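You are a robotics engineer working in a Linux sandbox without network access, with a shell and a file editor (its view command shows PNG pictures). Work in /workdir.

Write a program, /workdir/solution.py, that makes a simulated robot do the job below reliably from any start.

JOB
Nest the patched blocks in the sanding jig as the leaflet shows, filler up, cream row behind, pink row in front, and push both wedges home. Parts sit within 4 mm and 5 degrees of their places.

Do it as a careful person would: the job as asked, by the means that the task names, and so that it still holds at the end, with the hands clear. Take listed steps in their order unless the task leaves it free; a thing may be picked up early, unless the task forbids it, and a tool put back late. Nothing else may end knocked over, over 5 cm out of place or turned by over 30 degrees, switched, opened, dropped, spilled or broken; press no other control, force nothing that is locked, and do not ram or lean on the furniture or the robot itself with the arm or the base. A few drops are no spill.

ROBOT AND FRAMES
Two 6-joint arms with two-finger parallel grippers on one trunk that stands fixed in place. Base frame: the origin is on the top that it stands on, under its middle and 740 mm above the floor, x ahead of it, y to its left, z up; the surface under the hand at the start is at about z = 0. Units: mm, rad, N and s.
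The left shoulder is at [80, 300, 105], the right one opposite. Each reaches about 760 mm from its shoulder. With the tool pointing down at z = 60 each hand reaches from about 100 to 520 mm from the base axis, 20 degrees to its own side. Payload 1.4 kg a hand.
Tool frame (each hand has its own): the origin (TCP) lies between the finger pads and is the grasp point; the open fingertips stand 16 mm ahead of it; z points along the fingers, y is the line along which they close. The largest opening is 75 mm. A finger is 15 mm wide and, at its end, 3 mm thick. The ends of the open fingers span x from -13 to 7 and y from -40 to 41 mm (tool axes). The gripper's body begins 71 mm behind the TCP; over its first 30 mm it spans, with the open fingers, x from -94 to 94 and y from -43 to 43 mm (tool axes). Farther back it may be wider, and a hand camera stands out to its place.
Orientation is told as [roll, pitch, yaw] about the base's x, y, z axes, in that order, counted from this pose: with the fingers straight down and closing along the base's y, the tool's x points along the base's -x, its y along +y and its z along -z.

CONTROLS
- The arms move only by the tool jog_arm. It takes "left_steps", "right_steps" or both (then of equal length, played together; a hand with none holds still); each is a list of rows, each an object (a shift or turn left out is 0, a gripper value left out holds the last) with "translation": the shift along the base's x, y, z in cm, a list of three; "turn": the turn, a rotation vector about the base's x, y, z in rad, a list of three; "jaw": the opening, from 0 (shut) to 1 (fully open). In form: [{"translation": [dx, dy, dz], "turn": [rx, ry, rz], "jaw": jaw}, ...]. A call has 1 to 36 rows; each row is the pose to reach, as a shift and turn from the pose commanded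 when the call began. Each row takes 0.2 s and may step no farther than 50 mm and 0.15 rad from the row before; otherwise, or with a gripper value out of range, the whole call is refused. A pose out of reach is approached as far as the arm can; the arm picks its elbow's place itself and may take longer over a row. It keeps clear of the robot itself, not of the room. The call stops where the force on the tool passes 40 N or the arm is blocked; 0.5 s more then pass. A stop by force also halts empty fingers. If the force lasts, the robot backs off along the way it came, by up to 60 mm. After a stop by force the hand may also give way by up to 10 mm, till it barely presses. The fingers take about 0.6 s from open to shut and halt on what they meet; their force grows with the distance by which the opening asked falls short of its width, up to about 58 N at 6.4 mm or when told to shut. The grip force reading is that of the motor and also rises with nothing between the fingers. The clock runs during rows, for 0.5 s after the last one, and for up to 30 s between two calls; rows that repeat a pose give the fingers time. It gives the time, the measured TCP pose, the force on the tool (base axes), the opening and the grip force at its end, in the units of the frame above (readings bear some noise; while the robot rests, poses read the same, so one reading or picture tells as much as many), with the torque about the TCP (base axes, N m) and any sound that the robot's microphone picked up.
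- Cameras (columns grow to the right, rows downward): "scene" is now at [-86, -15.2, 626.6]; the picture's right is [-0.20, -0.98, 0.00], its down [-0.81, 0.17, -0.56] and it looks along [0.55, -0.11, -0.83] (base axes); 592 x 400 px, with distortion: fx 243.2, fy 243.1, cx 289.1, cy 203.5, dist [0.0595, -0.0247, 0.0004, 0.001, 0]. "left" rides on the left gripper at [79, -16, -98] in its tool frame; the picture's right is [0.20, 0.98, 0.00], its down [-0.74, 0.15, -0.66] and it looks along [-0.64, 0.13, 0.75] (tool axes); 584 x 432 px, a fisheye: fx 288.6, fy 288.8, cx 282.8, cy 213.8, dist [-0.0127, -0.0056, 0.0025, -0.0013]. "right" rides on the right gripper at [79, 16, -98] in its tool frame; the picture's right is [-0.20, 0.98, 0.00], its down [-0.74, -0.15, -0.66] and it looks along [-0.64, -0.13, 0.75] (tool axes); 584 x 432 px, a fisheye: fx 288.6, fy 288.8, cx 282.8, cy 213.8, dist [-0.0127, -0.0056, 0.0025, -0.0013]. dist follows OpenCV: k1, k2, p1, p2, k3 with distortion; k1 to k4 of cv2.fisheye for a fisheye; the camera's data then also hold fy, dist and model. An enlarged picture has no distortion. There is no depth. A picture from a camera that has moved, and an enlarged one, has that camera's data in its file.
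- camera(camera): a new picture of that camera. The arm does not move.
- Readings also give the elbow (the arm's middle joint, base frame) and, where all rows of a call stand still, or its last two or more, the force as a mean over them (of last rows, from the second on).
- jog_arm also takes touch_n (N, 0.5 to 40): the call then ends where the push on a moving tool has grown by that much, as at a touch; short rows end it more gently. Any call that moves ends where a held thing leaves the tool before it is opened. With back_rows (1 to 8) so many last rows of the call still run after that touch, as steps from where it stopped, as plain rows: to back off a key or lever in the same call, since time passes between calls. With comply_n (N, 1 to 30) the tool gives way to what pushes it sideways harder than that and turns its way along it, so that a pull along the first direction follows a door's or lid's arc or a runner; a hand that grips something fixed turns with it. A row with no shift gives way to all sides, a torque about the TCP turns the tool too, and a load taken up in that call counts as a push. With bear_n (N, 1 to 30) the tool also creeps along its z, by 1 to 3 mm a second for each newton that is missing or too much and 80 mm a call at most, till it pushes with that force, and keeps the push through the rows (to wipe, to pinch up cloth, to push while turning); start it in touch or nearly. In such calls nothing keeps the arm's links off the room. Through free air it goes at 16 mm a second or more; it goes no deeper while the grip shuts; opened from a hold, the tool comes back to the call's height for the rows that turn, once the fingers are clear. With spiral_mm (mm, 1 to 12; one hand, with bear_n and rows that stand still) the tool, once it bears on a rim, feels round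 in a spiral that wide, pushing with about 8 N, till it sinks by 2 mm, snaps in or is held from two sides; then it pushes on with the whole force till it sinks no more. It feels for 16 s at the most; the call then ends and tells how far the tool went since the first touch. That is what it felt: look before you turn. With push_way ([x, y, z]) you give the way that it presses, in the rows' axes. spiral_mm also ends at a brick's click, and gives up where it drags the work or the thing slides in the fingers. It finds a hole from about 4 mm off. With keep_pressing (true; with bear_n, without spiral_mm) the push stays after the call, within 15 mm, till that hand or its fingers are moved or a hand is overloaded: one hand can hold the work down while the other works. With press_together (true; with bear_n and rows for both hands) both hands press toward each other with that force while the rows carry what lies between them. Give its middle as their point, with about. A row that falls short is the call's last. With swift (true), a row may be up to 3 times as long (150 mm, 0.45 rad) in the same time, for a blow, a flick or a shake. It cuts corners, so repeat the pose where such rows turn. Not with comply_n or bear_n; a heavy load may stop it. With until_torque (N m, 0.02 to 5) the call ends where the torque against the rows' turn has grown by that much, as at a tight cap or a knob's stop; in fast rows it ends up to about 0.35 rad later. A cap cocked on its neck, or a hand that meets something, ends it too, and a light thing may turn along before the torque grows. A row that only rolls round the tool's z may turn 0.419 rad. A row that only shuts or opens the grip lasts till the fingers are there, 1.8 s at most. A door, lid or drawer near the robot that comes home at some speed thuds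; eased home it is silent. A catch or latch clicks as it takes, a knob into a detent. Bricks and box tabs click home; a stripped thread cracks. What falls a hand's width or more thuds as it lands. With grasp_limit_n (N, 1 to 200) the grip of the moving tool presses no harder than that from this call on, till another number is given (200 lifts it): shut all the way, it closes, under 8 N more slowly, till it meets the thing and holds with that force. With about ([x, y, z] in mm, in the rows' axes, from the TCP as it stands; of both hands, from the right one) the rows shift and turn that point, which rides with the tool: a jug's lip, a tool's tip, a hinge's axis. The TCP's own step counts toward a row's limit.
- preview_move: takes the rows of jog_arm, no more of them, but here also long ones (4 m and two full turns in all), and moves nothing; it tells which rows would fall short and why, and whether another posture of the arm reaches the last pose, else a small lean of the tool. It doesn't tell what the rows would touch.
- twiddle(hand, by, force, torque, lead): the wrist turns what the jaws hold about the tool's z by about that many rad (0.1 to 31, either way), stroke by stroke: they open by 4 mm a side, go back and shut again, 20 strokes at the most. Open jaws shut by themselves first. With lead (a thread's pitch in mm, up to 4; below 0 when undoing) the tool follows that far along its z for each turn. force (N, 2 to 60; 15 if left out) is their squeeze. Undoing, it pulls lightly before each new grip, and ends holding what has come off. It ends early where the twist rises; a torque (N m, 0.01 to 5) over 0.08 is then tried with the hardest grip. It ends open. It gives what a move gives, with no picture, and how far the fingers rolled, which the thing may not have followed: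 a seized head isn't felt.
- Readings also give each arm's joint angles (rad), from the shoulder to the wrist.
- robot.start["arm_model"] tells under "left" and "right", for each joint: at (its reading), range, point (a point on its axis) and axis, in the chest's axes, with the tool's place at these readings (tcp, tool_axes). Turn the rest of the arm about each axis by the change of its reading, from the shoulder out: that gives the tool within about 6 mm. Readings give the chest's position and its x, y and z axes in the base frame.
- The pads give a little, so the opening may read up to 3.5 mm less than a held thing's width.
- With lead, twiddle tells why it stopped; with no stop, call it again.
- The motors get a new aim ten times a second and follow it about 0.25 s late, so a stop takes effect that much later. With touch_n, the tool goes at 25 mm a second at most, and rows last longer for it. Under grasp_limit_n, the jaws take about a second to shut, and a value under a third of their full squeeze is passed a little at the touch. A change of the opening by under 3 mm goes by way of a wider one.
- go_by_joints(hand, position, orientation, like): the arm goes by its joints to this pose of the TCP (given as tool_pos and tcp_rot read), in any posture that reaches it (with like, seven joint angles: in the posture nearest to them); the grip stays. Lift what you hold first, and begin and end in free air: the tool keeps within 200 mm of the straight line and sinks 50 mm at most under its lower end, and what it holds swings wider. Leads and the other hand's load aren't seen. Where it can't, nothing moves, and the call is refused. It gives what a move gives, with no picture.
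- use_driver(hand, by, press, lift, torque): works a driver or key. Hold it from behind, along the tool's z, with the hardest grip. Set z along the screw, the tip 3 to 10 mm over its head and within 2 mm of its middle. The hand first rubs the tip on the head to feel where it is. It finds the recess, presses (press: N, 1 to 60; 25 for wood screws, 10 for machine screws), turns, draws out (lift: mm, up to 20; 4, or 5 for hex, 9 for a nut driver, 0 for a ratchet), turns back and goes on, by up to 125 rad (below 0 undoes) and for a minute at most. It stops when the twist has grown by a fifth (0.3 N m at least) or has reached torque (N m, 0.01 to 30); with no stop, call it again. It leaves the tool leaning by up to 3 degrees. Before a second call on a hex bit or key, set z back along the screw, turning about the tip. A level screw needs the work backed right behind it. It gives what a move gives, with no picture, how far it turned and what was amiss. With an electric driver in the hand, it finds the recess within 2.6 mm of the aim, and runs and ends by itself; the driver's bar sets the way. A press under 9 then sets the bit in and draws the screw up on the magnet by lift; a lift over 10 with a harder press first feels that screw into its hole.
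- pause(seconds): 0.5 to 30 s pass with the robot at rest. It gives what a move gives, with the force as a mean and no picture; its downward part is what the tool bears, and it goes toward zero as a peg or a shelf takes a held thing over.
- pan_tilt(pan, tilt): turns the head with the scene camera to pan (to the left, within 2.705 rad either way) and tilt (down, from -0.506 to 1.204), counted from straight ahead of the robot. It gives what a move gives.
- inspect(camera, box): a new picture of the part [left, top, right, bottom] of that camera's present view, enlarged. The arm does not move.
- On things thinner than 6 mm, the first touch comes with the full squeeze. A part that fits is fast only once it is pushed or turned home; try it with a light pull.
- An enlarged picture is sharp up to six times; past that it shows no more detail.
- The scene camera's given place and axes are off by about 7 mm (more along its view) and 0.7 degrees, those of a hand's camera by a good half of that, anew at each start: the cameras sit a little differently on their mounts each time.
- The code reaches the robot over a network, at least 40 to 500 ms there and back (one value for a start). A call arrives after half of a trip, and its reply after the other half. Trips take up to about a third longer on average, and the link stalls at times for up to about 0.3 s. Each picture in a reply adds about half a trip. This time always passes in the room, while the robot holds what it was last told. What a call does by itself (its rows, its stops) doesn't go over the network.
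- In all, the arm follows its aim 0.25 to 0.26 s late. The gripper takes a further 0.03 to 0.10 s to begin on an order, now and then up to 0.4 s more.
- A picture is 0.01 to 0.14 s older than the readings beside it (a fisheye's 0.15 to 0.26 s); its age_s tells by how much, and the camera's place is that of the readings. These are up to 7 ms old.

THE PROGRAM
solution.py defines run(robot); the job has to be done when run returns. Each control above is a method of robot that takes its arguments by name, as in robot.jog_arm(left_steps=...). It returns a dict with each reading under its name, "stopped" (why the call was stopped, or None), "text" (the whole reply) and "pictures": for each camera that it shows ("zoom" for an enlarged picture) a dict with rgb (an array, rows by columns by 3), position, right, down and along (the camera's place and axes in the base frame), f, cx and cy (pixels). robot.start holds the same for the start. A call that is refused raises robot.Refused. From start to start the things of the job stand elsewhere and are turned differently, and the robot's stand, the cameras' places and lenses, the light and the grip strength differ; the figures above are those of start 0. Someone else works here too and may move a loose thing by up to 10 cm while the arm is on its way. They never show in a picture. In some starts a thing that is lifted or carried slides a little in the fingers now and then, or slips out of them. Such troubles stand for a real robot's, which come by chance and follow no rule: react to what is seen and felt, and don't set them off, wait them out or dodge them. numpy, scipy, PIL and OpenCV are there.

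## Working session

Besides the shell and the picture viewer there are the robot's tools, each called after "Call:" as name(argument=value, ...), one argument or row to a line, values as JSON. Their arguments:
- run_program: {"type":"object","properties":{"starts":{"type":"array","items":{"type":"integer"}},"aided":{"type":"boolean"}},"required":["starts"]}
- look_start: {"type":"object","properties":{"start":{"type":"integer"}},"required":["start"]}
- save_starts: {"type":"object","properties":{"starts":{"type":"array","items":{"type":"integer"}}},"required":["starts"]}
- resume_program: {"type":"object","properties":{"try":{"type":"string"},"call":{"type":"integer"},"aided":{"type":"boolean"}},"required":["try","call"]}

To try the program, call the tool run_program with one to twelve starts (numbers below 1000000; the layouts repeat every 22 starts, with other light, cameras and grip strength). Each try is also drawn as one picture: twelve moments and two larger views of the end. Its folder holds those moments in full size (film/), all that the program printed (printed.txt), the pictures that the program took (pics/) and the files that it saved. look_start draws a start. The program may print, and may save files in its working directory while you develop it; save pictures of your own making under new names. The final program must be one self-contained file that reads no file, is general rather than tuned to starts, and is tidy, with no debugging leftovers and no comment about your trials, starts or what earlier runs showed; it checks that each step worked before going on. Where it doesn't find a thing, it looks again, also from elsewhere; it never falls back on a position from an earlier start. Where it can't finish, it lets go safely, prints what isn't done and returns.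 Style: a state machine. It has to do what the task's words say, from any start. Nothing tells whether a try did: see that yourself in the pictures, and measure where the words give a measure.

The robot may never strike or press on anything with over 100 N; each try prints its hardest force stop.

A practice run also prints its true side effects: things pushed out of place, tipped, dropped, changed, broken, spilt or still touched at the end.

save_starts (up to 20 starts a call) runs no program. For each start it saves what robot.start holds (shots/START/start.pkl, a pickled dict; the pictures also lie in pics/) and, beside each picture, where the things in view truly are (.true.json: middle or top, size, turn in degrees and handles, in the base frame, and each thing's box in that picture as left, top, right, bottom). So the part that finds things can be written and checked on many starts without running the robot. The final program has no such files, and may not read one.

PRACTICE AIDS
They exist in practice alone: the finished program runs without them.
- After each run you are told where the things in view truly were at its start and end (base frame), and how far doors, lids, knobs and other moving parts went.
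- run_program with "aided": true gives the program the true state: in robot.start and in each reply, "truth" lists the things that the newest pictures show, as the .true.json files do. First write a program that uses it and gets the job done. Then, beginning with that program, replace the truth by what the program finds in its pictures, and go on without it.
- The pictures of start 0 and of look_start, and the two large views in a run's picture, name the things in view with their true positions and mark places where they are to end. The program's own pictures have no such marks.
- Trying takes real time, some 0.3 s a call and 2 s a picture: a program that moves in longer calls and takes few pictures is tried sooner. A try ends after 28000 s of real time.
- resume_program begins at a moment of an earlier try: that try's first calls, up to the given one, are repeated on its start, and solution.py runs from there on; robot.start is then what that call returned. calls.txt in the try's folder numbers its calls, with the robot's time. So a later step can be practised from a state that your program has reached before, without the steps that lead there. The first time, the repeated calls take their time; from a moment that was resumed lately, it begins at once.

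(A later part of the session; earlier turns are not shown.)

```bash
cd /workdir && cat src/d_find.py && cat sub.py meas.py
```

```text
from c_view import *


# ---------------------------------------------------------------- finding things

# Tones are log(red / green), log(green / blue) and log(green), each less that of the table.
TONES = {BLOCK: ((-0.17, -0.12, 0.15), (0.2, 0.13, 1.5)), BAR: ((0.17, 0.07, -0.8), (0.45, 0.35, 0.1)),
         WEDGE: ((0.55, -0.5, -3.0), (4.0, 1.0, 0.2)), JIG: ((0.08, 0.16, -0.2), (0.32, 0.5, 0.7))}
TONE_SLACK = np.array([0.08, 0.08, 0.25])
LYING = spread(3, 0.001, 0.001, 4)
NEAR_BY = draws(spread(4, 0.001, 0.001, 3), 3000)
AROUND = lattice(np.arange(-42, 43, 3), np.arange(-42, 43, 3), [0], [0], [0], np.arange(-5, 6, 5) * DEG)


def tones_of(rgb):
    red, green, blue = np.moveaxis(np.log(rgb + 4.0), -1, 0)
    return np.stack([red - green, green - blue, green], -1)


def likeness(tones, shape):
    low, high = TONES[shape]
    return np.clip(1 - np.maximum(low - tones, tones - high) / TONE_SLACK, 0, 1).prod(-1)


class Area:
    """A level rectangle, given by a frame and its bounds in that frame."""

    def __init__(self, frame, x, y):
        self.frame, self.x, self.y = frame, x, y

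    def grid(self, pitch, z):
        x, y = np.meshgrid(np.arange(*self.x, pitch), np.arange(*self.y, pitch))
        return apply(self.frame, np.stack([x, y, np.full(x.shape, z)], -1))


def note_table_tone(view, area, things):
    """Gives the view the tone of the bare table in it."""
    pixels = view.project(area.grid(8, 0)).reshape(-1, 2)
    pixels = np.rint(pixels[view.usable(pixels)]).astype(int)
    bare = pixels[view.cover(things)[pixels[:, 1], pixels[:, 0]] == 0]
    samples = view.smooth[bare[:, 1], bare[:, 0]] if len(bare) > 20 else view.smooth.reshape(-1, 3)
    view.table = np.median(tones_of(samples), axis=0)


def top_face(shape, pitch):
    """Samples of the shape's top: along its outline, their directions, and inside it."""
    on_top = (shape.points[:, 2] > shape.height - 0.1) & (shape.weights == 1)
    some = slice(None, None, 1 + on_top.sum() // 70)
    tangents = shape.tangents[on_top][some]
    inside = lattice(np.arange(shape.low[0], shape.high[0], pitch), np.arange(shape.low[1], shape.high[1], pitch),
                     [shape.height])
    inside = inside[shape.gap(inside - [0, 0, 3]) < -2.5]
    for pose, radius, _ in shape.ovals:
        inside = inside[np.linalg.norm(inside - pose[:3, 3], axis=1) > radius + 1.5]
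    inside = inside[np.random.default_rng(0).permutation(len(inside))[:30]]
    return shape.points[on_top][some], np.arctan2(tangents[:, 1], tangents[:, 0]), inside


def plan_of(views, shape, ground):
    """The views laid on a plane: how much each spot is an edge in 18 directions, and of the shape's tone."""
    total = np.zeros(ground.shape[:2] + (4,), np.float32)
    for view in views:
        pixels = view.project(ground)
        valid = cv2.erode(view.usable(pixels).astype(np.uint8), np.ones((3, 3))).astype(np.float32)
        tones = (tones_of(view.colours(pixels)) - view.table).astype(np.float32)
        gx, gy = (cv2.Sobel(tones, -1, *order, scale=1 / 8) * np.float32([2.5, 2.5, 1]) for order in ((1, 0), (0, 1)))
        norm = (gx * gx + gy * gy).sum(2) + 0.04 ** 2
        layers = (gy * gy - gx * gx).sum(2) / norm, -2 * (gx * gy).sum(2) / norm, likeness(tones, shape), valid
        total += np.dstack(layers) * valid[..., None]
    unseen = total[..., 3] == 0
    cosine, sine, tone = np.moveaxis(total[..., :3] / np.maximum(total[..., 3:], 1), -1, 0)
    edges = [np.clip((cosine * np.cos(a) + sine * np.sin(a) - 0.4) / 0.5, 0, 1) for a in np.arange(18) * 20 * DEG]
    return ([np.where(unseen, 0.3, cv2.GaussianBlur(edge, (0, 0), 0.7)).astype(np.float32) for edge in edges],
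            np.where(unseen, 0.3, tone).astype(np.float32))


def candidates(views, shape, area, floor, count, pitch=2.0):
    """The likeliest poses of the shape, lying on the given floor within the area."""
    ground = area.grid(pitch, floor + shape.height)
    edges, tone = plan_of(views, shape, ground)
    outline, directions, inside = top_face(shape, 3)
    rows, cols = tone.shape
    pad = int(shape.radius / pitch) + 2
    edges, tone = [np.pad(edge, pad) for edge in edges], np.pad(tone, pad)

    def mean_over(maps, points, yaw):
        total = np.zeros((rows, cols), np.float32)
        for layer, (x, y) in zip(maps, np.rint(apply(turn(z=yaw), points)[:, :2] / pitch).astype(int) + pad):
            total += layer[y:y + rows, x:x + cols]
        return total / len(points)

    best, best_yaw = np.zeros((2, rows, cols), np.float32)
    for yaw in np.arange(0, np.pi if shape is BAR else 2 * np.pi, 1.8 * pitch / shape.radius):
        bins = np.rint((directions + yaw) / (10 * DEG)).astype(int) % 18
        score = mean_over([edges[k] for k in bins], outline, yaw) * mean_over([tone] * len(inside), inside, yaw)
        best_yaw[score > best] = yaw
        np.maximum(best, score, out=best)
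    poses = []
    while len(poses) < count and best.max() > 0.12:
        row, col = np.unravel_index(best.argmax(), best.shape)
        poses.append(planar(*ground[row, col, :2], best_yaw[row, col] + yaw_of(area.frame), floor))
        taken = (120, 8) if shape is BAR else (14, 14)
        cv2.ellipse(best, (int(col), int(row)), [int(radius / pitch) for radius in taken],
                    float(best_yaw[row, col] / DEG), 0, 360, 0, -1)
    return poses


def patches(views, shape, area, count, pitch=4.0):
    """The spots in the area where a small patch has the shape's tone."""
    ground = area.grid(pitch, 20)
    tone = np.zeros(ground.shape[:2], np.float32)
    for view in views:
        pixels = view.project(ground)
        alike = likeness(tones_of(view.colours(pixels)) - view.table, shape)
        np.maximum(tone, alike ** 4 * view.usable(pixels), out=tone)
    tone, spots = cv2.GaussianBlur(tone, (0, 0), 10 / pitch) - 1.5 * cv2.GaussianBlur(tone, (0, 0), 35 / pitch), []
    while len(spots) < count and tone.max() > 0.2:
        spots.append(ground[np.unravel_index(tone.argmax(), tone.shape)][:2])
        trace("patch", spots[-1], float(tone.max()))  #dev
        tone[np.linalg.norm(ground[..., :2] - spots[-1], axis=-1) < 50] = 0
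    return spots


def merit(share, shown):
    """How well a thing explains the edges in some views, for choosing between unlike shapes."""
    return shown * (share - 0.65)


def guesses(views, shapes, pose, count):
    """The shapes, lying anyhow about the pose, where they roughly fit the view that shows most there."""
    view = max(views, key=lambda view: view.usable(view.project(AROUND[:, :3] + pose[:3, 3])).sum())
    things = [Thing(None, shape, pose @ turn(z=yaw * 15 * DEG)) for shape in shapes for yaw in range(24)]
    for thing in things:
        thing.pose = nudged(thing.pose, best_steps(view, [thing], [], pose[:3, 3], AROUND)[0])
    return sorted(things, key=lambda thing: -merit(*agreement([view], [thing])))[:count]


def tones_at(views, points, others):
    """The tones at those of the points that the views show."""
    tones = [tones_of(view.colours(view.project(points)[None])[0])[view.shows(points, others)] - view.table
             for view in views]
    return np.concatenate(tones)


def refit(views, thing, others, covariance=LYING, trials=NEAR_BY, count=2, blur=1):
    """The thing as the views show it near its pose, the share of its edges borne out and the weight of all."""
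    def starts():
        yield thing.pose
        for view in views:
            for step in best_steps(view, [thing], others, thing.pose[:3, 3], trials, count, blur):
                yield nudged(thing.pose, step)

    fits = []
    for pose in starts():
        trial = thing.at(pose)
        fit_thing(views, trial, others, covariance, (5, 3, 2, 2) if blur < 2 or not fits else (9, 7, 5, 3, 2, 2))
        fits.append((trial, *agreement(views, [trial], others)))
        if fits[-1][1] > 0.9:
            break
    return max(fits, key=lambda fit: fit[1] + 0.04 * (fit is fits[0]))


def lengthwise_miss(views, bar, others):
    """How far along itself the bar lies from its pose: going outward, the first edge across its top is its end."""
    beyond, misses = np.arange(-22, 22, 0.5), []
    for view, end in product(views, (1, -1)):
        lines = np.array([apply(bar.pose, lattice(end * (BAR.high[0] + beyond), [y], [BAR.height]))
                          for y in range(-6, 7, 3)])
        tones = tones_of(view.colours(view.project(lines))) / TONE_SLACK
        shown = np.minimum.accumulate([view.shows(points, others) for points in lines], axis=1)[:, 4:]
        steps = np.median(np.linalg.norm(tones[:, 4:] - tones[:, :-4], axis=2) * shown, axis=0)
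        edge = np.argmax(steps > 0.35 + 2 * np.median(steps[:16]))
        if edge:
            misses.append(end * beyond[2 + edge + steps[edge:edge + 5].argmax()])
            trace("edge", misses[-1], float(np.median(steps[:16])), float(steps[:max(1, edge - 2)].max()), float(steps[edge:edge + 5].max()))  #dev
    return np.mean(misses) if misses and np.ptp(misses) < 5 else 0.0


def find_camera(view, things, others, prior, covariance, enough=0.85):
    """Searches, coarse to fine, where the view was taken. Returns its agreement, pose and that pose's covariance."""
    def moved(scale, trials, count, blur):
        steps = best_steps(view, things, others, view.pose[:3, 3], draws(scale * covariance, trials), count, blur)
        return [nudged(view.pose, -step) for step in steps]

    view.pose, fits = prior, []
    for view.pose in moved(2, 6000, 6, 4):
        for scale, blur in ((0.3, 3), (0.05, 2)):
            view.pose = moved(scale, 2000, 1, blur)[0]
        left = fit_camera([view], [things], others, 2 * covariance, (8, 5, 3, 2, 2), prior)
        fits.append((*agreement([view], things, others), view.pose, left))
        if fits[-1][0] > enough:
            break
    return max(fits, key=lambda fit: fit[0])


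def in_sight(views, thing):
    """The views that have a fair part of the thing in them."""
    points = apply(thing.pose, thing.shape.rim[::5])
    return [view for view in views if view.usable(view.project(points)).mean() > 0.15]
def sub(f,a,b):
    t=open('/workdir/src/'+f).read();assert t.count(a)==1,(f,a,t.count(a));open('/workdir/src/'+f,'w').write(t.replace(a,b))
import numpy as np
# true end poses as told by run_program: (x, y, yaw) cream, pink, bars, wedges
R={
212:((480,260,0),"462 235 -90,462 336 -90,462 184 90,462 135 -90,462 385 90,462 285 90;406 285 90,406 235 -90,406 135 -90,406 335 -90,406 184 90,406 385 90;378 261 90,434 260 90;349 358 -90,349 188 -90"),
213:(None,"564 123 -135,457 15 45,599 158 45,492 51 -135,529 88 45,422 -19 -135;490 128 45,455 93 -135,418 56 45,560 197 45,382 21 -135,525 163 -135;451 129 -135,491 90 45;379 97 -135,500 218 -135"),
214:(None,"564 123 -135,457 15 45,494 53 -135,422 -19 -135,599 158 45,530 88 45;489 127 45,418 56 45,383 21 -135,559 197 45,453 91 -135,524 162 -135;451 129 45,490 89 45;379 98 -135,499 218 -135"),
215:((480,60,0),"462 184 90,462 35 -90,462 135 -90,462 -14 90,462 84 90,462 -64 -90;406 36 -90,406 185 90,406 -14 90,406 87 90,406 -65 -90,406 136 -90;434 60 -90,378 60 -90;349 158 -90,349 -13 -90"),
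216:((480,-40,0),"462 -65 -90,462 -114 90,462 34 -90,462 -165 -90,462 83 90,462 -16 90;406 -165 -90,406 36 -90,406 -116 90,406 85 90,406 -65 -90,406 -13 90;434 -40 90,378 -40 90;349 -113 -90,349 57 -90"),
217:(None,"550 -108 135,584 -143 -45,443 -1 -45,514 -73 -45,408 33 135,479 -38 135;438 -76 135,474 -112 -45,545 -183 -45,368 -6 135,511 -148 135,403 -41 -45;436 -114 135,477 -75 135;348 -66 -45,468 -186 -45"),
218:((480,-90,0),"462 -14 -90,462 -165 90,462 35 90,462 -116 -90,462 -67 90,462 -214 -90;406 -117 -90,406 -64 90,406 -166 90,406 35 90,406 -215 -90,406 -15 -90;378 -90 -90,434 -90 -90;349 8 -90,349 -162 -90"),
219:((480,60,0),"462 185 90,462 -15 90,462 136 -90,462 34 -90,462 83 90,462 -64 -90;406 33 -90,406 136 -90,406 -16 90,406 185 90,406 -65 -90,406 87 90;434 59 -90,378 60 -90;349 158 -90,349 -13 -90"),
220:((480,-40,0),"462 34 -90,462 -114 90,462 83 90,462 -165 -90,462 -16 90,462 -65 -90;406 -165 -90,406 -66 -90,406 -116 90,406 35 -90,406 -14 90,406 85 90;378 -40 -90,434 -39 -90;349 -112 -90,349 57 -90"),
221:((480,-40,0),"462 35 -90,462 -15 90,462 84 90,462 -165 -90,462 -66 -90,462 -115 90;406 -63 -90,406 36 -90,406 -116 90,406 -13 90,406 -165 -90,406 85 90;378 -41 -90,434 -39 -90;349 56 -90,349 -113 -90"),
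222:((480,160,0),"462 236 -90,462 85 90,462 285 90,462 134 -90,462 183 90,462 36 -90;406 35 -90,406 135 -90,406 84 90,406 235 -90,406 185 90,406 285 90;434 161 90,378 160 -90;349 258 -90,349 87 -90"),
223:((480,60,0),"462 185 90,462 -16 90,462 83 90,462 -65 -90,462 135 -90,462 33 -90;406 87 90,406 36 -90,406 -14 90,406 136 -90,406 -65 -90,406 185 90;378 60 90,434 61 -90;349 -13 -90,349 158 -90")}
P=[[(-18,124.25-49.7*k,-90 if k%2 else 90) for k in range(6)],[(-74,124.25-49.7*k,-90 if k%2 else 90) for k in range(6)],[(-46,0,90),(-102,0,90)],[(-131,95,-90),(-131,-75,-90)]]
def check(n,jig,s):
    G=[np.array([list(map(float,p.split())) for p in g.split(',')]) for g in s.split(';')]
    yaw=G[3][0,2]+90;c,sn=np.cos(np.radians(yaw)),np.sin(np.radians(yaw));M=np.array([[c,-sn],[sn,c]])
    o=np.array(jig[:2]) if jig else np.vstack(G[:3])[:,:2].mean(0)-M@np.vstack(P[:3])[:,:2].mean(0)
    out=[]
    for k,(g,p) in enumerate(zip(G,P)):
        p=np.array(p);l=(g[:,:2]-o)@M;d=np.linalg.norm(l[:,None]-p[:,:2],axis=2);m=d.argmin(1);assert len(set(m))==len(m)
        per=180 if k==2 else 360
        out.append((round(float(d.min(1).max()),1),float(np.abs((g[:,2]-yaw-p[m,2]+per/2)%per-per/2).max())))
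    print(n,out,'wedge along',np.round(l[:,1]-p[m,1],1))
if __name__=='__main__':
    for n,(jig,s) in R.items(): check(n,jig,s)
```

```bash
cd /workdir && sed -n 1,330p src/g_plan.py
```

```text
from f_scene import *


# ---------------------------------------------------------------- planning

LEANS = np.arange(-50, 51, 5) * DEG
RADII = (None, 400, 300, 210, 170)  # at which a hand may swing round its arm's base; None is its own
EASINGS = np.array(sorted(lattice(np.arange(0, 200, 10), np.arange(7) * -0.07), key=lambda way: way @ [1, -400]))
SIDESTEPS = sorted(lattice(np.arange(-40, 41, 10), np.arange(-40, 41, 10), [0, 30]), key=np.linalg.norm)
CARRY = 44.0            # height of a carried part's underside
OVER_JIG = 57.0         # the same above the jig
TILT = 60 * DEG         # an overturned part that is let go so far tilted sinks onto its next face
UNDER_HAND = lattice(np.arange(-70, 71, 20), np.arange(-130, -20, 20), [4])     # the room that the hand then needs
HOVER = 1.2             # a part is let go this far above the board, so that it slides freely till then


def lowest_at(tool, z):
    """The tool, raised or lowered so that the lowest point of its fingers is at that height."""
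    return raised(tool, z - apply(tool, FINGERS[1].corners)[:, 2].min())


class Grip:
    """A way to hold a part: the tool's pose in the part's frame, and how awkward that is."""

    def __init__(self, shape, station, bite, flip, lean):
        x, y, self.width, off_centre = station
        pads = shift(x, y) @ turn(z=flip) @ turn(y=lean) @ DOWN
        self.pose, self.bite = lowest_at(pads @ shift(1.5, 0, 4 - TIP), shape.height - bite), bite
        self.cost = off_centre + (lean / (25 * DEG)) ** 2


# Stations are x and y on the part, its width there, and a cost for being off its middle.
STATIONS = {BLOCK: [(0, 0, 35.8, 0)], BAR: [(x, 0, 20, abs(x) / 30) for x in (0, -35, 35, -70, 70)],
            WEDGE: [(42, 0, 38, 0), (8, 8.2, 21.7, 1)]}
BITES = {BLOCK: (8.5, 16), BAR: (12, 13), WEDGE: (10, 14)}      # how far down the fingers hold: in the jig, elsewhere
STATIONS |= {shape: [(0, 0, 2 * shape.high[1] + 0.5, 0)] for shape in sum(OVERTURNED.values(), [])}
BITES |= {shape: (max(9, shape.height - 20),) * 2 for shape in sum(OVERTURNED.values(), [])}


@cache
def grips_on(shape, deep=False, aside=0.0):
    return [Grip(shape, (x + aside, *rest), BITES[shape][deep], flip, lean)
            for x, *rest in STATIONS[shape] for flip in (0, np.pi) for lean in LEANS]


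def overshot(slide):
    """The slide, lengthened by what the joints' friction and play swallow."""
    length = np.linalg.norm(slide)
    return slide * (1 + min(1.0, 1.5 / length)) if length else slide


def parked_tool(side):
    return from_polar(side, [2.4 * side, 335, 125, 0, 0, -0.15])


def parked_body(side):
    return hand_of(parked_tool(side), WIDEST) + links_of(side, joints_for(side, parked_tool(side)))


def within_reach(arm, place):
    """The polar place, drawn toward the middle of the arm's reach and leant outward as far as it needs."""
    inward, twist = np.sign(380 - place[1]), place[3]
    drawn = place + EASINGS @ [[0, inward, 0, 0, 0, 0], [0, 0, 0, 0, np.sin(twist), np.cos(twist)]]
    return drawn[np.argmax(arm.room(from_polar(arm.side, drawn)) > 0.05)]


def above(arm, tool, height):
    return from_polar(arm.side, within_reach(arm, polar(arm.side, raised(tool, height))))


def drawn_in(arm, tool):
    """The tool, shifted toward the arm's base by the few mm that it may be out of reach."""
    tools = from_polar(arm.side, polar(arm.side, tool) - np.outer(np.arange(10), [0, 1, 0, 0, 0, 0]))
    return tools[np.argmax(arm.room(tools) > 0.015)]


def polar_line(side, a, b):
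    count = int(np.abs((b - a) * [max(a[1], b[1]), 1, 1, 200, 200, 200]).max() / 18) + 1
    return list(from_polar(side, np.linspace(a, b, count + 1)[1:]))


def mishaps(poses, tools, height, angle=12 * DEG):
    """How many of the poses lie near each of the tool poses, within that height and that angle."""
    count = np.zeros(np.shape(tools)[:-2])
    for pose in poses:
        offsets = (tools - pose)[..., :3, 3] / [20, 20, height]
        cosine = ((tools * pose)[..., :3, :3].sum((-1, -2)) - 1) / 2
        count += (np.linalg.norm(offsets, axis=-1) < 1) & (cosine > np.cos(angle))
    return count


def is_clear(arm, tools, opening, obstacles, margin, held=None):
    """Whether the arm reaches all the poses and keeps off the obstacles and off the robot itself."""
    tools = np.asarray(tools)
    if arm.room(tools).min() < min(0.025, 0.025 + margin / 100) or margin > 0 and mishaps(arm.barred, tools, 20).any():
        return False
    hand = hand_of(np.eye(4), opening)
    fingers = np.vstack([thing.skin() for thing in hand[:2] + [held] * bool(held)])
    body = np.vstack([thing.skin() for thing in hand[2:]])
    for points, gap in ((fingers, margin), (body, margin + 4)):
        if clearance(swept(tools, points), obstacles, gap) < gap:
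            return False
    links, gap = [links_of(arm.side, q) for q in arm.joints(tools)], margin + 8
    if clearance(np.vstack([link.skin() for own in links for link in own[1:]]), obstacles + STAND, gap) < gap:
        return False
    whole = np.vstack([fingers, body])
    return all(clearance(apply(tool, whole), STAND, 30) >= margin + 5 and
               clearance(apply(tool, whole), own[:2], 30) >= margin + 13
               for tool, own in zip(arm.on_stand(tools), links))


def route(arm, start, goal, opening, obstacles, held=None, radii=RADII, margin=5):
    """Legs that lead up, round the arm's base and down to the goal; a held part stays level if it can."""
    @cache
    def leg(p, q):
        return polar_line(arm.side, np.array(p), np.array(q))

    @cache
    def is_free(p, q, gap):
        return is_clear(arm, leg(p, q), opening, obstacles, gap, held)

    a, b = tuple(polar(arm.side, start)), tuple(polar(arm.side, goal))
    for height in max(a[2], b[2], 0 if held else 90) + np.array([0, 18, 45, 100, 180]):
        up, over = (tuple(within_reach(arm, np.r_[end[:2], height, end[3:]])) for end in (a, b))
        if not all(is_free(*span) for span in ((over, over, margin), (up, up, margin), (a, up, -4), (over, b, 0))):
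            continue
        turnings = (up[3:], over[3:]), (over[3:], over[3:]), (up[3:], up[3:]), ((a[3], 0, 0), (b[3], 0, 0))
        for (early, late), radius in product(turnings, radii):
            marks = [up, (a[0], radius or up[1], height, *early), (b[0], radius or over[1], height, *late), over]
            spans = list(zip(marks, marks[1:]))
            if all(arm.room(leg(*span)).min() > 0.025 for span in spans) and all(
                    is_free(*span, margin) for span in spans):
                return [leg(p, q) for p, q in [(a, up), *spans, (over, b)] if p != q] or [[goal]]
    return None


def grip_costs(arm, poses, grips, lift):
    """How awkward each grip is on a part at each of the poses; infinite where the arm can't."""
    tools = np.asarray(poses)[..., None, :, :] @ np.array([grip.pose for grip in grips])
    room = np.minimum(arm.room(tools), arm.room(raised(tools, lift)))
    from_mast = np.linalg.norm((tools @ [-30, 0, -100, 1])[..., :2] - STAND[0].pose[:2, 3], axis=-1)
    costs = 0.06 / np.maximum(room, 0.06) + [grip.cost / 2 for grip in grips] + np.clip((170 - from_mast) / 12, 0, 4)
    costs += 3 * mishaps(arm.shunned, tools, 150) + 7 * mishaps(arm.barred, tools, 60)
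    costs += 2.5 * mishaps(arm.barred, tools, 60, np.pi / 2)
    return np.where((room > 0.06) & (costs < 9), costs, np.inf)


class Transfer:
    """One part taken by one arm to a goal: a place in the jig, or a spot on the table."""

    def __init__(self, arm, part, grip, goal, place=None):
        self.arm, self.part, self.grip, self.goal, self.place = arm, part, grip, goal, place
        self.tilts = goal is not None and goal[2, 2] < np.cos(TILT / 2)
        self.opening = grip.width + 16
        self.release = grip.width + (6 if self.tilts or place and place.push else 13)

    def way_in(self):
        """The tool's poses from where it looks at the part down to where it grips."""
        tool = self.part.pose @ self.grip.pose
        return [above(self.arm, tool, CARRY), raised(tool, self.grip.bite + 6), tool]

    def way_down(self):
        """The tool's poses from where it looks at the goal down to where it lets go."""
        tool = self.goal @ (inverse(self.arm.held.pose) if self.arm.held else self.grip.pose)
        if not self.place:
            tool = max(tool, lowest_at(tool, 3), key=lambda pose: pose[2, 3])
        return [raised(tool, OVER_JIG - BOARD if self.place else CARRY), tool]


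class Stroke:
    """Shut fingers that come down on or beside a part and slide it: to a place in the jig, or along the table."""

    def __init__(self, arm, part, tools, place=None):
        self.arm, self.part, self.place = arm, part, place
        self.relative = [inverse(part.pose) @ tool for tool in tools]

    def tools(self):
        return [self.part.pose @ pose for pose in self.relative]


STROKE_LENGTHS = np.arange(10, 101, 5)
STROKE_WAYS = np.array([apply(turn(z=angle), [1, 0, 0]) for angle in np.arange(24) * 15 * DEG])
STROKE_AXES = np.array([turn(z=swing) @ turn(y=-lean) @ turn(z=twist) @ DOWN for swing, lean, twist in lattice(
    np.r_[0, 25, -25] * DEG, np.r_[0, 10, -10, 20, -20, 30, -30, 40:76:5] * DEG, [np.pi / 2, -np.pi / 2, 0])
    if not swing or lean >= 40 * DEG])
STEEP = -np.cos(66 * DEG)   # fingers that point down less than this don't get behind anything
BLADE = np.vstack([finger.rim[finger.rim[:, 2] > -12] for finger in FINGERS.values()])


class TopContact:
    """A point on a part's top (in its frame), on which a finger bears to drag it along. It may well slip."""

    trust, gap, depths = 0.1, 0.0, (0.3,)

    def __init__(self, point, normal):
        self.point, self.normal = point, normal

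    @classmethod
    def all_for(cls, shape, way):
        spots = shape.inside[(shape.gap(shape.inside) < -5) & (np.abs(shape.inside[:, 0]) < 45)]
        return cls.steady(shape, way, spots, 0 * spots)

    @classmethod
    def steady(cls, shape, way, spots, normals):
        """Of the spots at which the part will neither spin nor tip, the most central and the foremost."""
        spots = spots * [1, 1, 0] + [0, 0, shape.height]
        aside = np.abs(np.cross(spots - shape.inside.mean(0), way)[:, 2])
        fit = np.flatnonzero((aside < 16) & (shape.gap(spots + 20 * way - [0, 0, 5]) < 0))
        chosen = (fit[aside[fit].argmin()], fit[(spots[fit] @ way).argmax()]) if len(fit) else ()
        return [cls(spots[k], normals[k]) for k in chosen]

    def suits(self, pointing, outward):
        return True

    def pressed(self, tool):
        """The tool, aimed so much lower that the soft arm keeps the touch; it is softer the more the tool leans."""
        return raised(tool, -18 + 12 * tool[2, 2] ** 2)

    def starts(self, pose, bearing):
        """Tool poses, the most upright first, with the shut fingers just short of the contact."""
        point, outward, starts = apply(pose, self.point), pose[:3, :3] @ self.normal, []
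        for axes, depth in product(turn(z=bearing) @ STROKE_AXES, self.depths):
            if self.suits(axes[:3, 2], outward):
                tool = raised(axes, point[2] - depth - apply(axes, BLADE)[:, 2].min())
                low = apply(tool, BLADE)
                low = low[low[:, 2] < point[2]]
                front = np.average(low, 0, np.exp((low.mean(0) - low) @ outward / 1.5))
                starts.append(shift(*(point - front + self.gap * outward)[:2]) @ tool)
        return np.reshape(starts, (-1, 4, 4))


class EdgeContact(TopContact):
    """A point on a part's far edge, on which a leaning finger bears with its tip just beyond it."""

    trust, gap = 0.7, 2.5

    @classmethod
    def all_for(cls, shape, way):
        behind = (shape.weights == 1) & (shape.sides[:, 1] @ way < -0.5)
        return cls.steady(shape, way, shape.points[behind], shape.sides[behind, 1])

    def suits(self, pointing, outward):
        return pointing @ outward > 0.4 and pointing[2] < STEEP


class SideContact(TopContact):
    """A point on a part's side, behind its middle, at which a finger pushes."""

    trust, gap, depths = 1.0, 5.0, (16, 9)

    @classmethod
    def all_for(cls, shape, way):
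        for aside in (0, 5, -5):
            ray = shape.inside.mean(0) + aside * np.cross(way, [0, 0, 1]) - np.outer(np.arange(0, 200, 0.5), way)
            point = ray[np.argmax(shape.gap(ray) > 0)]
            normal = (shape.gap(point + 3 * np.eye(3)) - shape.gap(point - 3 * np.eye(3))) / 6
            if normal @ way < -0.82:
                yield cls(np.r_[point[:2], shape.height], normal * [1, 1, 0])

    def suits(self, pointing, outward):
        return pointing[2] < STEEP

    def pressed(self, tool):
        return raised(tool, -3)


class Planner:
    """Chooses which arm takes which part, and how."""

    def __init__(self, scene):
        self.scene, self.arms = scene, scene.rig.arms

    def next_move(self, places):
        """The move that comes next on the way to filling the first of the places that are left."""
        scene, place = self.scene, places[0]
        for part in scene.parts:
            if scene.is_lined_up(part, place) and (move := self.push(part, place)):
                return move
        astray = [part for part in scene.spare() if not scene.is_loose(part)
                  and not any(scene.is_lined_up(part, later) for later in places[1:])]
        for part in sorted(astray, key=lambda part: apart(scene.on_jig(part), place.pose)[0]):
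            if move := part.kind == place.kind and self.direct(part, place) or self.staged(part):
                return move
        if len(places) > len(PLACES) - 3 and (move := self.gathering(places)):
            return move
        parts = [part for part in scene.parts if part.kind == place.kind and scene.is_loose(part)]
        parts = self.ranked(parts, [later for later in places if later.kind == place.kind])
        for plan, part in product((self.direct, self.staged), parts):
            if move := plan(part, place):
                return move
        parts.sort(key=lambda part: self.hardship(part, part.pose))
        moves = (plan(part) for plan, part in product((self.easing, self.dislodging), parts))
        return next(filter(None, moves), None)

    def obstacles(self, arm, but=None):
        return self.scene.obstacles(but) + parked_body(-arm.side)

    def goals(self, place):
        goal = self.scene.jig.pose @ place.release
        return [goal, goal @ turn(z=np.pi)] if place.kind == "bar" else [goal]

    def can_come(self, arm, tool, opening):
        return route(arm, parked_tool(arm.side), tool, opening, self.obstacles(arm))

    def sidestep(self, arm):
        """For a lifted hand that has no way on from where it is, the leg to the nearest pose that has one."""
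        obstacles, here = self.obstacles(arm), arm.tool

        def has_way(tool, margin):
            return is_clear(arm, [tool], arm.opening, obstacles, margin, arm.held) and route(
                arm, tool, parked_tool(arm.side), arm.opening, obstacles, arm.held, margin=margin)

        tools = () if has_way(here, 0) else (shift(*step) @ here for step in SIDESTEPS)
        return next(([tool] for tool in tools if has_way(tool, 5)), None)

    def can_pick(self, move):
        """Whether the fingers get down beside the part; narrows their opening as far as that needs."""
        hover, near, tool = move.way_in()
        for play, margin in ((16, 2), (10, 1.5), (5, 0.3)):
            move.opening = move.grip.width + play
            if is_clear(move.arm, line(hover, near, 15) + line(near, tool, 8), move.opening,
                        self.obstacles(move.arm, move.part), margin):
                return True
        return False

    def can_put(self, move, margin=0.3):
        """Whether the fingers get down at the goal; they push a part that is a little off back into its place."""
        homes = {self.scene.occupant(place): self.scene.jig.pose @ place.pose for place in PLACES}
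        obstacles = [thing.at(homes.get(thing, thing.pose)) for thing in self.obstacles(move.arm, move.part)]
        return is_clear(move.arm, line(*move.way_down(), 15), move.release, obstacles, margin)
```

```bash
cd /workdir && sed -n 330,600p src/g_plan.py
```

```text
        return is_clear(move.arm, line(*move.way_down(), 15), move.release, obstacles, margin)

    def can_carry(self, move):
        held = move.part.at(inverse(move.grip.pose))
        return self.can_come(move.arm, move.way_in()[0], move.opening) and route(
            move.arm, move.way_in()[0], move.way_down()[0], move.grip.width, self.obstacles(move.arm, move.part), held)

    def direct_ways(self, part, place):
        """The transfers of the part straight to the place that the arms reach, with their costs, best first."""
        grips, ways = grips_on(part.shape, aside=place.aside), []
        for arm in self.arms if part.shape.is_upright else ():
            for goal in self.goals(place):
                costs = grip_costs(arm, part.pose, grips, 16) + grip_costs(arm, goal, grips, OVER_JIG - BOARD)
                ways += [(cost, Transfer(arm, part, grip, goal, place)) for cost, grip in zip(costs, grips) if cost < 9]
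        return sorted(ways, key=lambda way: way[0])

    def ranked(self, parts, places):
        """The parts in the order that suits the first place, given that the others need parts too."""
        if len(parts) < 2:
            return parts
        costs = np.array([[min([cost for cost, _ in self.direct_ways(part, place)], default=4) for place in places]
                          for part in parts]).clip(0, 4)

        def total(k):
            rest = np.delete(costs, k, 0)[:, 1:]
            return costs[k, 0] + rest[linear_sum_assignment(rest)].sum()

        return [parts[k] for k in sorted(range(len(parts)), key=total)]

    def direct(self, part, place):
        fit = (move for _, move in self.direct_ways(part, place) if self.can_pick(move) and self.can_put(move))
        return next((move for move, _ in zip(fit, range(3)) if self.can_carry(move)), None)

    def free_spots(self, part, keep_free=()):
        """Poses on the table where the part would lie well clear of everything."""
        spots = lattice(np.arange(-420, 61, 35), np.arange(-490, 491, 35), np.arange(12) * 30 * DEG)
        poses = np.array([self.scene.jig.pose @ planar(*spot) for spot in spots])
        points = swept(poses, part.shape.foot)
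        free = apply(inverse(self.scene.jig.pose), points)[:, 0] > -480
        for thing in self.scene.things(but=part) + STAND + list(keep_free):
            near = np.flatnonzero(np.linalg.norm(points - thing.pose[:3, 3], axis=1) < thing.shape.radius + 40)
            free[near] &= thing.gap(points[near]) > (45 if thing in STAND else 30)
        return poses[free.reshape(len(poses), -1).all(1)]

    def staged(self, part, place=None, keep_free=()):
        """A transfer to a handy spot on the table; with a place, to one from which it goes there directly.

        An overturned part is tilted over its lower edge there.
        """
        spots = self.free_spots(part, keep_free)
        costs = np.linalg.norm(spots[:, :3, 3] - part.pose[:3, 3], axis=1) / 400 + self.hardship(part, spots) / 25
        if not part.shape.is_upright:
            costs = costs + (20 - self.gaps(part, spots, UNDER_HAND, 20)) / 5 + 3 * ~self.scene.overlooks(spots)
            place, spots = None, spots @ shift(y=part.shape.low[1]) @ turn(x=TILT) @ shift(y=-part.shape.low[1])
        if place:
            costs = costs + self.onward_costs(part, spots, place)
        grips = grips_on(part.shape, self.scene.is_loose(part))
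        ways = []
        for arm in self.arms:
            picks = grip_costs(arm, part.pose, grips, 22)
            usable = [k for k in np.argsort(picks) if picks[k] < 9]
            usable = (k for k in usable if self.can_pick(Transfer(arm, part, grips[k], None)))
            for k, _ in zip(usable, range(6)):
                totals = costs + picks[k] + grip_costs(arm, spots, grips[k:k + 1], CARRY)[:, 0]
                ways += [(totals[n], Transfer(arm, part, grips[k], spots[n])) for n in np.argsort(totals)[:12]]
        for _, move in sorted((way for way in ways if way[0] < np.inf), key=lambda way: way[0])[:30]:
            if self.can_put(move) and (not place or self.leads_on(move, place)) and self.can_carry(move):
                return move
        return None

    def onward_costs(self, part, spots, place):
        grips, costs = grips_on(part.shape, aside=place.aside), np.full(len(spots), np.inf)
        for arm in self.arms:
            for goal in self.goals(place):
                puts = grip_costs(arm, goal, grips, OVER_JIG - BOARD)
                usable = (k for k in np.argsort(puts)
                          if puts[k] < 9 and self.can_put(Transfer(arm, part, grips[k], goal, place)))
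                for k, _ in zip(usable, range(4)):
                    costs = np.minimum(costs, puts[k] + 2 * grip_costs(arm, spots, grips[k:k + 1], CARRY)[:, 0])
        return costs

    def leads_on(self, move, place):
        """Whether the part could go straight to the place after the transfer."""
        pose, move.part.pose = move.part.pose, move.goal
        onward = self.direct(move.part, place)
        move.part.pose = pose
        return onward

    def unloading(self, move):
        """The transfer, turned toward a spot on the table that suits the way the part is held now."""
        arm, obstacles = move.arm, self.obstacles(move.arm)
        spots = self.free_spots(move.part, keep_free=[move.part.at(move.goal)])
        tools = spots @ inverse(arm.held.pose)
        costs = np.linalg.norm(spots[:, :3, 3] - arm.tool[:3, 3], axis=1) + 100 * np.abs(
            arm.joints(tools)[:, 5] - arm.joints(arm.tool)[5])
        costs[~(np.minimum(arm.room(tools), arm.room(raised(tools, CARRY))) > 0.08)] = np.inf
        for k in np.argsort(costs)[:20]:
            new = Transfer(arm, move.part, move.grip, spots[k])
            if self.can_put(new) and route(arm, arm.tool, new.way_down()[0], arm.opening, obstacles, arm.held):
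                return new
        return None

    # ------------------------------------------------------------ parts that the fingers don't get round

    def nearest_arm(self, part):
        return min(self.arms, key=lambda arm: np.linalg.norm(part.pose[:3, 3] - arm_base(arm.side)))

    def distance(self, part):
        return np.linalg.norm(part.pose[:3, 3] - arm_base(self.nearest_arm(part).side))

    def gaps(self, part, poses, points, limit):
        """For the part at each of the poses, how far these points of it are from all else, up to the limit."""
        points = swept(poses.reshape(-1, 4, 4), np.array(points, float))
        gaps = np.full(len(points), float(limit))
        for thing in self.scene.things(but=part) + STAND:
            near = np.linalg.norm(points - thing.pose[:3, 3], axis=1) < thing.shape.radius + limit
            if near.any():
                gaps[near] = np.minimum(gaps[near], thing.gap(points[near]))
        return gaps.reshape(*poses.shape[:-2], -1).min(-1)

    def hardship(self, part, poses):
        """About how many mm the part lacks, at each of the poses, to lie where fingers easily get round it."""
        offsets = poses[..., None, :3, 3] - [arm_base(arm.side) for arm in self.arms]
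        radius = np.linalg.norm(offsets, axis=-1)
        lengthwise = np.abs((offsets * poses[..., None, :3, 0]).sum(-1)) / radius
        reach = np.maximum(radius - 460 - 150 * lengthwise, 200 - radius).clip(0) + 0.2 * np.abs(radius - 340)
        x, y, width, _ = STATIONS[part.shape][0]
        beside = self.gaps(part, poses, [(x, y + side * (width / 2 + 6), 20) for side in (1, -1)], 12)
        return reach.min(-1) + 4 * (12 - beside) + 0.5 * (110 - self.gaps(part, poses, [(x, y, 150)], 110))

    def lane(self, part):
        """The part at poses along the straight way into the nearest arm's easy reach."""
        offset, radius = part.pose[:3, 3] - arm_base(self.nearest_arm(part).side), self.distance(part)
        easy = np.clip(radius + np.clip(340 - radius, -70, 70), 230, 520)
        end = shift(*offset * (easy / radius - 1)) @ part.pose
        return [part.at(pose) for pose in [part.pose] + line(part.pose, end, 25)]

    def gathering(self, places):
        """A move that fetches a far part while the jig is still low enough to reach over."""
        far = [part for part in self.scene.parts if self.scene.is_loose(part) and self.distance(part) > 570]
        lanes = {part: self.lane(part) for part in far}
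        for part in sorted(far, key=self.distance):
            place = next((place for place in places[::-1] if place.kind == part.kind), None)
            keep_free = [thing for other in far if other is not part for thing in lanes[other]]
            if move := self.staged(part, place, keep_free) or self.staged(part, None, keep_free) or self.easing(part):
                return move
        return None

    def easing(self, part):
        """A move that makes a part easier to pick up: another one is taken out of its way, or it is slid."""
        lane = self.lane(part)
        points = np.vstack([thing.skin() for thing in lane])
        blockers = [other for other in self.scene.parts
                    if other is not part and self.scene.is_loose(other) and other.least_gap(points, 22) < 22]
        blockers.sort(key=lambda other: self.hardship(other, other.pose))
        for other in blockers:
            if move := self.staged(other, keep_free=lane):
                return move
        return next(filter(None, map(self.stroke, [part] + blockers)), None)

    def dislodging(self, part):
        """The last resort: a stroke that takes the part well away from its spot, even to one that looks no handier."""
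        return self.stroke(part, gain_per_mm=0.3)

    def stroke(self, part, gain_per_mm=-0.05):
        """The stroke that is likeliest to leave a loose part handier."""
        poses = part.pose @ np.array([[shift(*length * way) for length in STROKE_LENGTHS] for way in STROKE_WAYS])
        gains = self.hardship(part, part.pose) - self.hardship(part, poses) + gain_per_mm * STROKE_LENGTHS
        gaps = self.gaps(part, poses, part.shape.foot, 10)
        gains[np.maximum.accumulate(gaps < self.gaps(part, part.pose, part.shape.foot, 10) - 1, axis=1)] = 0
        options = [(gain.max() * contact.trust, contact, way, STROKE_LENGTHS[gain.argmax()])
                   for gain, way in zip(gains, STROKE_WAYS) if gain.max() > 5
                   for kind in (SideContact, EdgeContact, TopContact) for contact in kind.all_for(part.shape, way)]
        strokes = (self.stroke_for(part, *option[1:]) for option in sorted(options, key=lambda option: -option[0]))
        return next(filter(None, strokes), None)

    def stroke_for(self, part, contact, way, length):
        arm = self.nearest_arm(part)
        starts = contact.starts(part.pose, polar(arm.side, part.pose @ DOWN)[0])
        ends = shift(*(length + contact.gap) * (part.pose[:3, :3] @ way)) @ starts
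        usable = (np.minimum(arm.room(starts), arm.room(ends)) > 0.026) & (mishaps(arm.shunned, starts, 150) < 2)
        obstacles = self.obstacles(arm, part)
        pairs = (pair for pair in zip(starts[usable], ends[usable]) if is_clear(arm, pair, 0, obstacles, 2))
        for (start, end), _ in zip(pairs, range(5)):
            hover = above(arm, start, 35)
            down = line(hover, raised(start, 20), 10) + line(raised(start, 20), start, 10)
            if is_clear(arm, down + line(start, end, 15), 0, obstacles, 2) and is_clear(
                    arm, down, 0, [part], -1) and self.can_come(arm, hover, 0):
                stroke = Stroke(arm, part, [hover, contact.pressed(start), contact.pressed(end)])
                stroke.expected = part.pose @ shift(*length * way); stroke.top = type(contact).__name__[:-7]  #dev
                return stroke
        return None

    def viewpoints(self):
        """Arms and tool poses from which a hand's camera sees spots worth a look, with those spots, best first."""
        scene, found = self.scene, []
        for arm in self.arms:
            for bearing, radius, twist in lattice(np.arange(-1.2, 2.3, 0.35), [250, 400], [-1.4, -0.7, 0, 0.7, 1.4]):
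                tool = from_polar(arm.side, [bearing * arm.side, radius, 120, twist, 0, 0])
                rays = apply(inverse(tool @ arm.mount), scene.cells)
                seen = (np.abs(rays[:, 0]) < 0.7 * rays[:, 2]) & (np.abs(rays[:, 1] / rays[:, 2] + 0.05) < 0.3)
                seen &= np.linalg.norm(rays, axis=1) < 380
                if scene.unseen[seen].sum() > 0.4:
                    found.append((arm, tool, seen))
        return sorted(found, key=lambda view: -scene.unseen[view[2]].sum())

    # ------------------------------------------------------------ the last millimetres

    def entry(self, move):
        """The poses through which a held part goes from above the jig to its goal."""
        goal, place = move.goal, move.place
        if place.kind == "bar":
            end = -np.sign(goal[:3, 0] @ move.arm.tool[:3, 0])      # this end dips in first and slides to its rail
            aside = np.zeros(3) if place.push else (self.scene.jig.pose @ place.pose - goal)[:3, 3]
            marks = ((-6, OVER_JIG - 3, 2), (-6, 30, 2), (5, 30, 2), (3.5, BOARD + 6, 0), (0, BOARD + HOVER, 0))
            poses = [shift(*aside) @ goal @ shift(x * end, 0, z - BOARD) @ turn(y=tilt * DEG * end)
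                     for x, z, tilt in marks]
            return poses + [shift(*overshot(-aside)) @ poses[-1]]
        if place.kind == "wedge":
            return [raised(goal, OVER_JIG - BOARD), raised(goal, HOVER)]
        movable = [part for part in self.scene.parts if apart(part.pose, goal)[0] < 60 + part.shape.radius]
        outline = apply(goal, BLOCK.rim[BLOCK.rim[:, 2] == FOOT] + [0, 0, 8])
        offsets = lattice(np.arange(-8, 8.1, 0.5), np.arange(-8, 8.1, 0.5), [0]) @ goal[:3, :3].T
        points = outline + offsets[:, None]
        from_parts = np.min([part.gap(points).min(1) for part in movable] + [np.full(len(offsets), 9)], axis=0)
        from_jig, far = self.scene.jig.gap(points).min(1), np.linalg.norm(offsets, axis=1)
        upper = offsets[np.argmax(np.minimum(from_parts, 3.5) - 0.15 * far)]
        lower = offsets[np.argmax(np.minimum(np.minimum(from_jig, 2.5), from_parts + 1.8) - 0.15 * far)]
        trace("entry", upper @ self.scene.jig.pose[:3, :3], lower @ self.scene.jig.pose[:3, :3], np.max(np.minimum(from_parts, 3.5)))  #dev
        past, home = upper + overshot(lower - upper), lower + overshot(-lower) + self.scene.jig.pose[:3, 0]
        marks = ((upper, OVER_JIG - 3), (upper, FENCE + 2), (past, FENCE + 2),
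                 (lower, BOARD + 10), (home, BOARD + 10), (home, BOARD + HOVER))
        return [shift(*offset[:2], z - BOARD) @ goal for offset, z in marks]

    def push(self, part, place):
        """The stroke that pushes a lined-up part to its place."""
        way = np.r_[place.push, 0.0]
        home = place.pose[:3, 3] + {BAR: (-10, 0, 0), WEDGE: (-2, -50, 0)}[part.shape]
        return self.shove(part, home, way, -(self.scene.miss(part, place.pose)[:3] @ way), place)

    def unjamming(self, bar):
        """The stroke that pushes a bar's end off the rail before which it is caught, if it is."""
        out, other = sorted(apply(self.scene.on_jig(bar), [(-171, 0, 0), (171, 0, 0)]), key=lambda end: end[0])
        way = np.array([0, np.sign(other[1]), 0])
        return other[0] - out[0] > 8 and self.shove(bar, out + 12 * way - [2, 0, 0], way, 14)

    def shove(self, part, home, way, length, place=None):
        """The stroke that takes a point on the part's side that far along a way to its home (jig's frame)."""
        ways, across = [], turn(z=np.arctan2(way[1], way[0]) + np.pi / 2)
        for flip, lean, side_lean in lattice([0, np.pi], LEANS[2:-2], [0, -15 * DEG, 15 * DEG]):
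            tips = shift(*home) @ across @ turn(z=flip) @ turn(y=lean) @ turn(x=side_lean)
            tool = lowest_at(tips @ DOWN @ shift(1.5, 0, 6 - TIP), BOARD + 7)
            before, end = (self.scene.jig.pose @ shift(*way * mm) @ tool for mm in (-length - 11, -5))
            tools = [raised(before, 34), before, end]
            for arm in self.arms:
                room = arm.room(tools).min()
                if room > 0.06:
                    ways.append((0.06 / room + (lean ** 2 + 4 * side_lean ** 2) / (25 * DEG) ** 2, arm, tools))
        for _, arm, tools in sorted(ways, key=lambda way: way[0]):
            if is_clear(arm, line(*tools[:2], 10), 0, self.obstacles(arm), 1) and is_clear(
                    arm, line(*tools[1:], 10), 0, self.obstacles(arm, part), 1) and self.can_come(arm, tools[0], 0):
                return Stroke(arm, part, tools, place)
        return None
```

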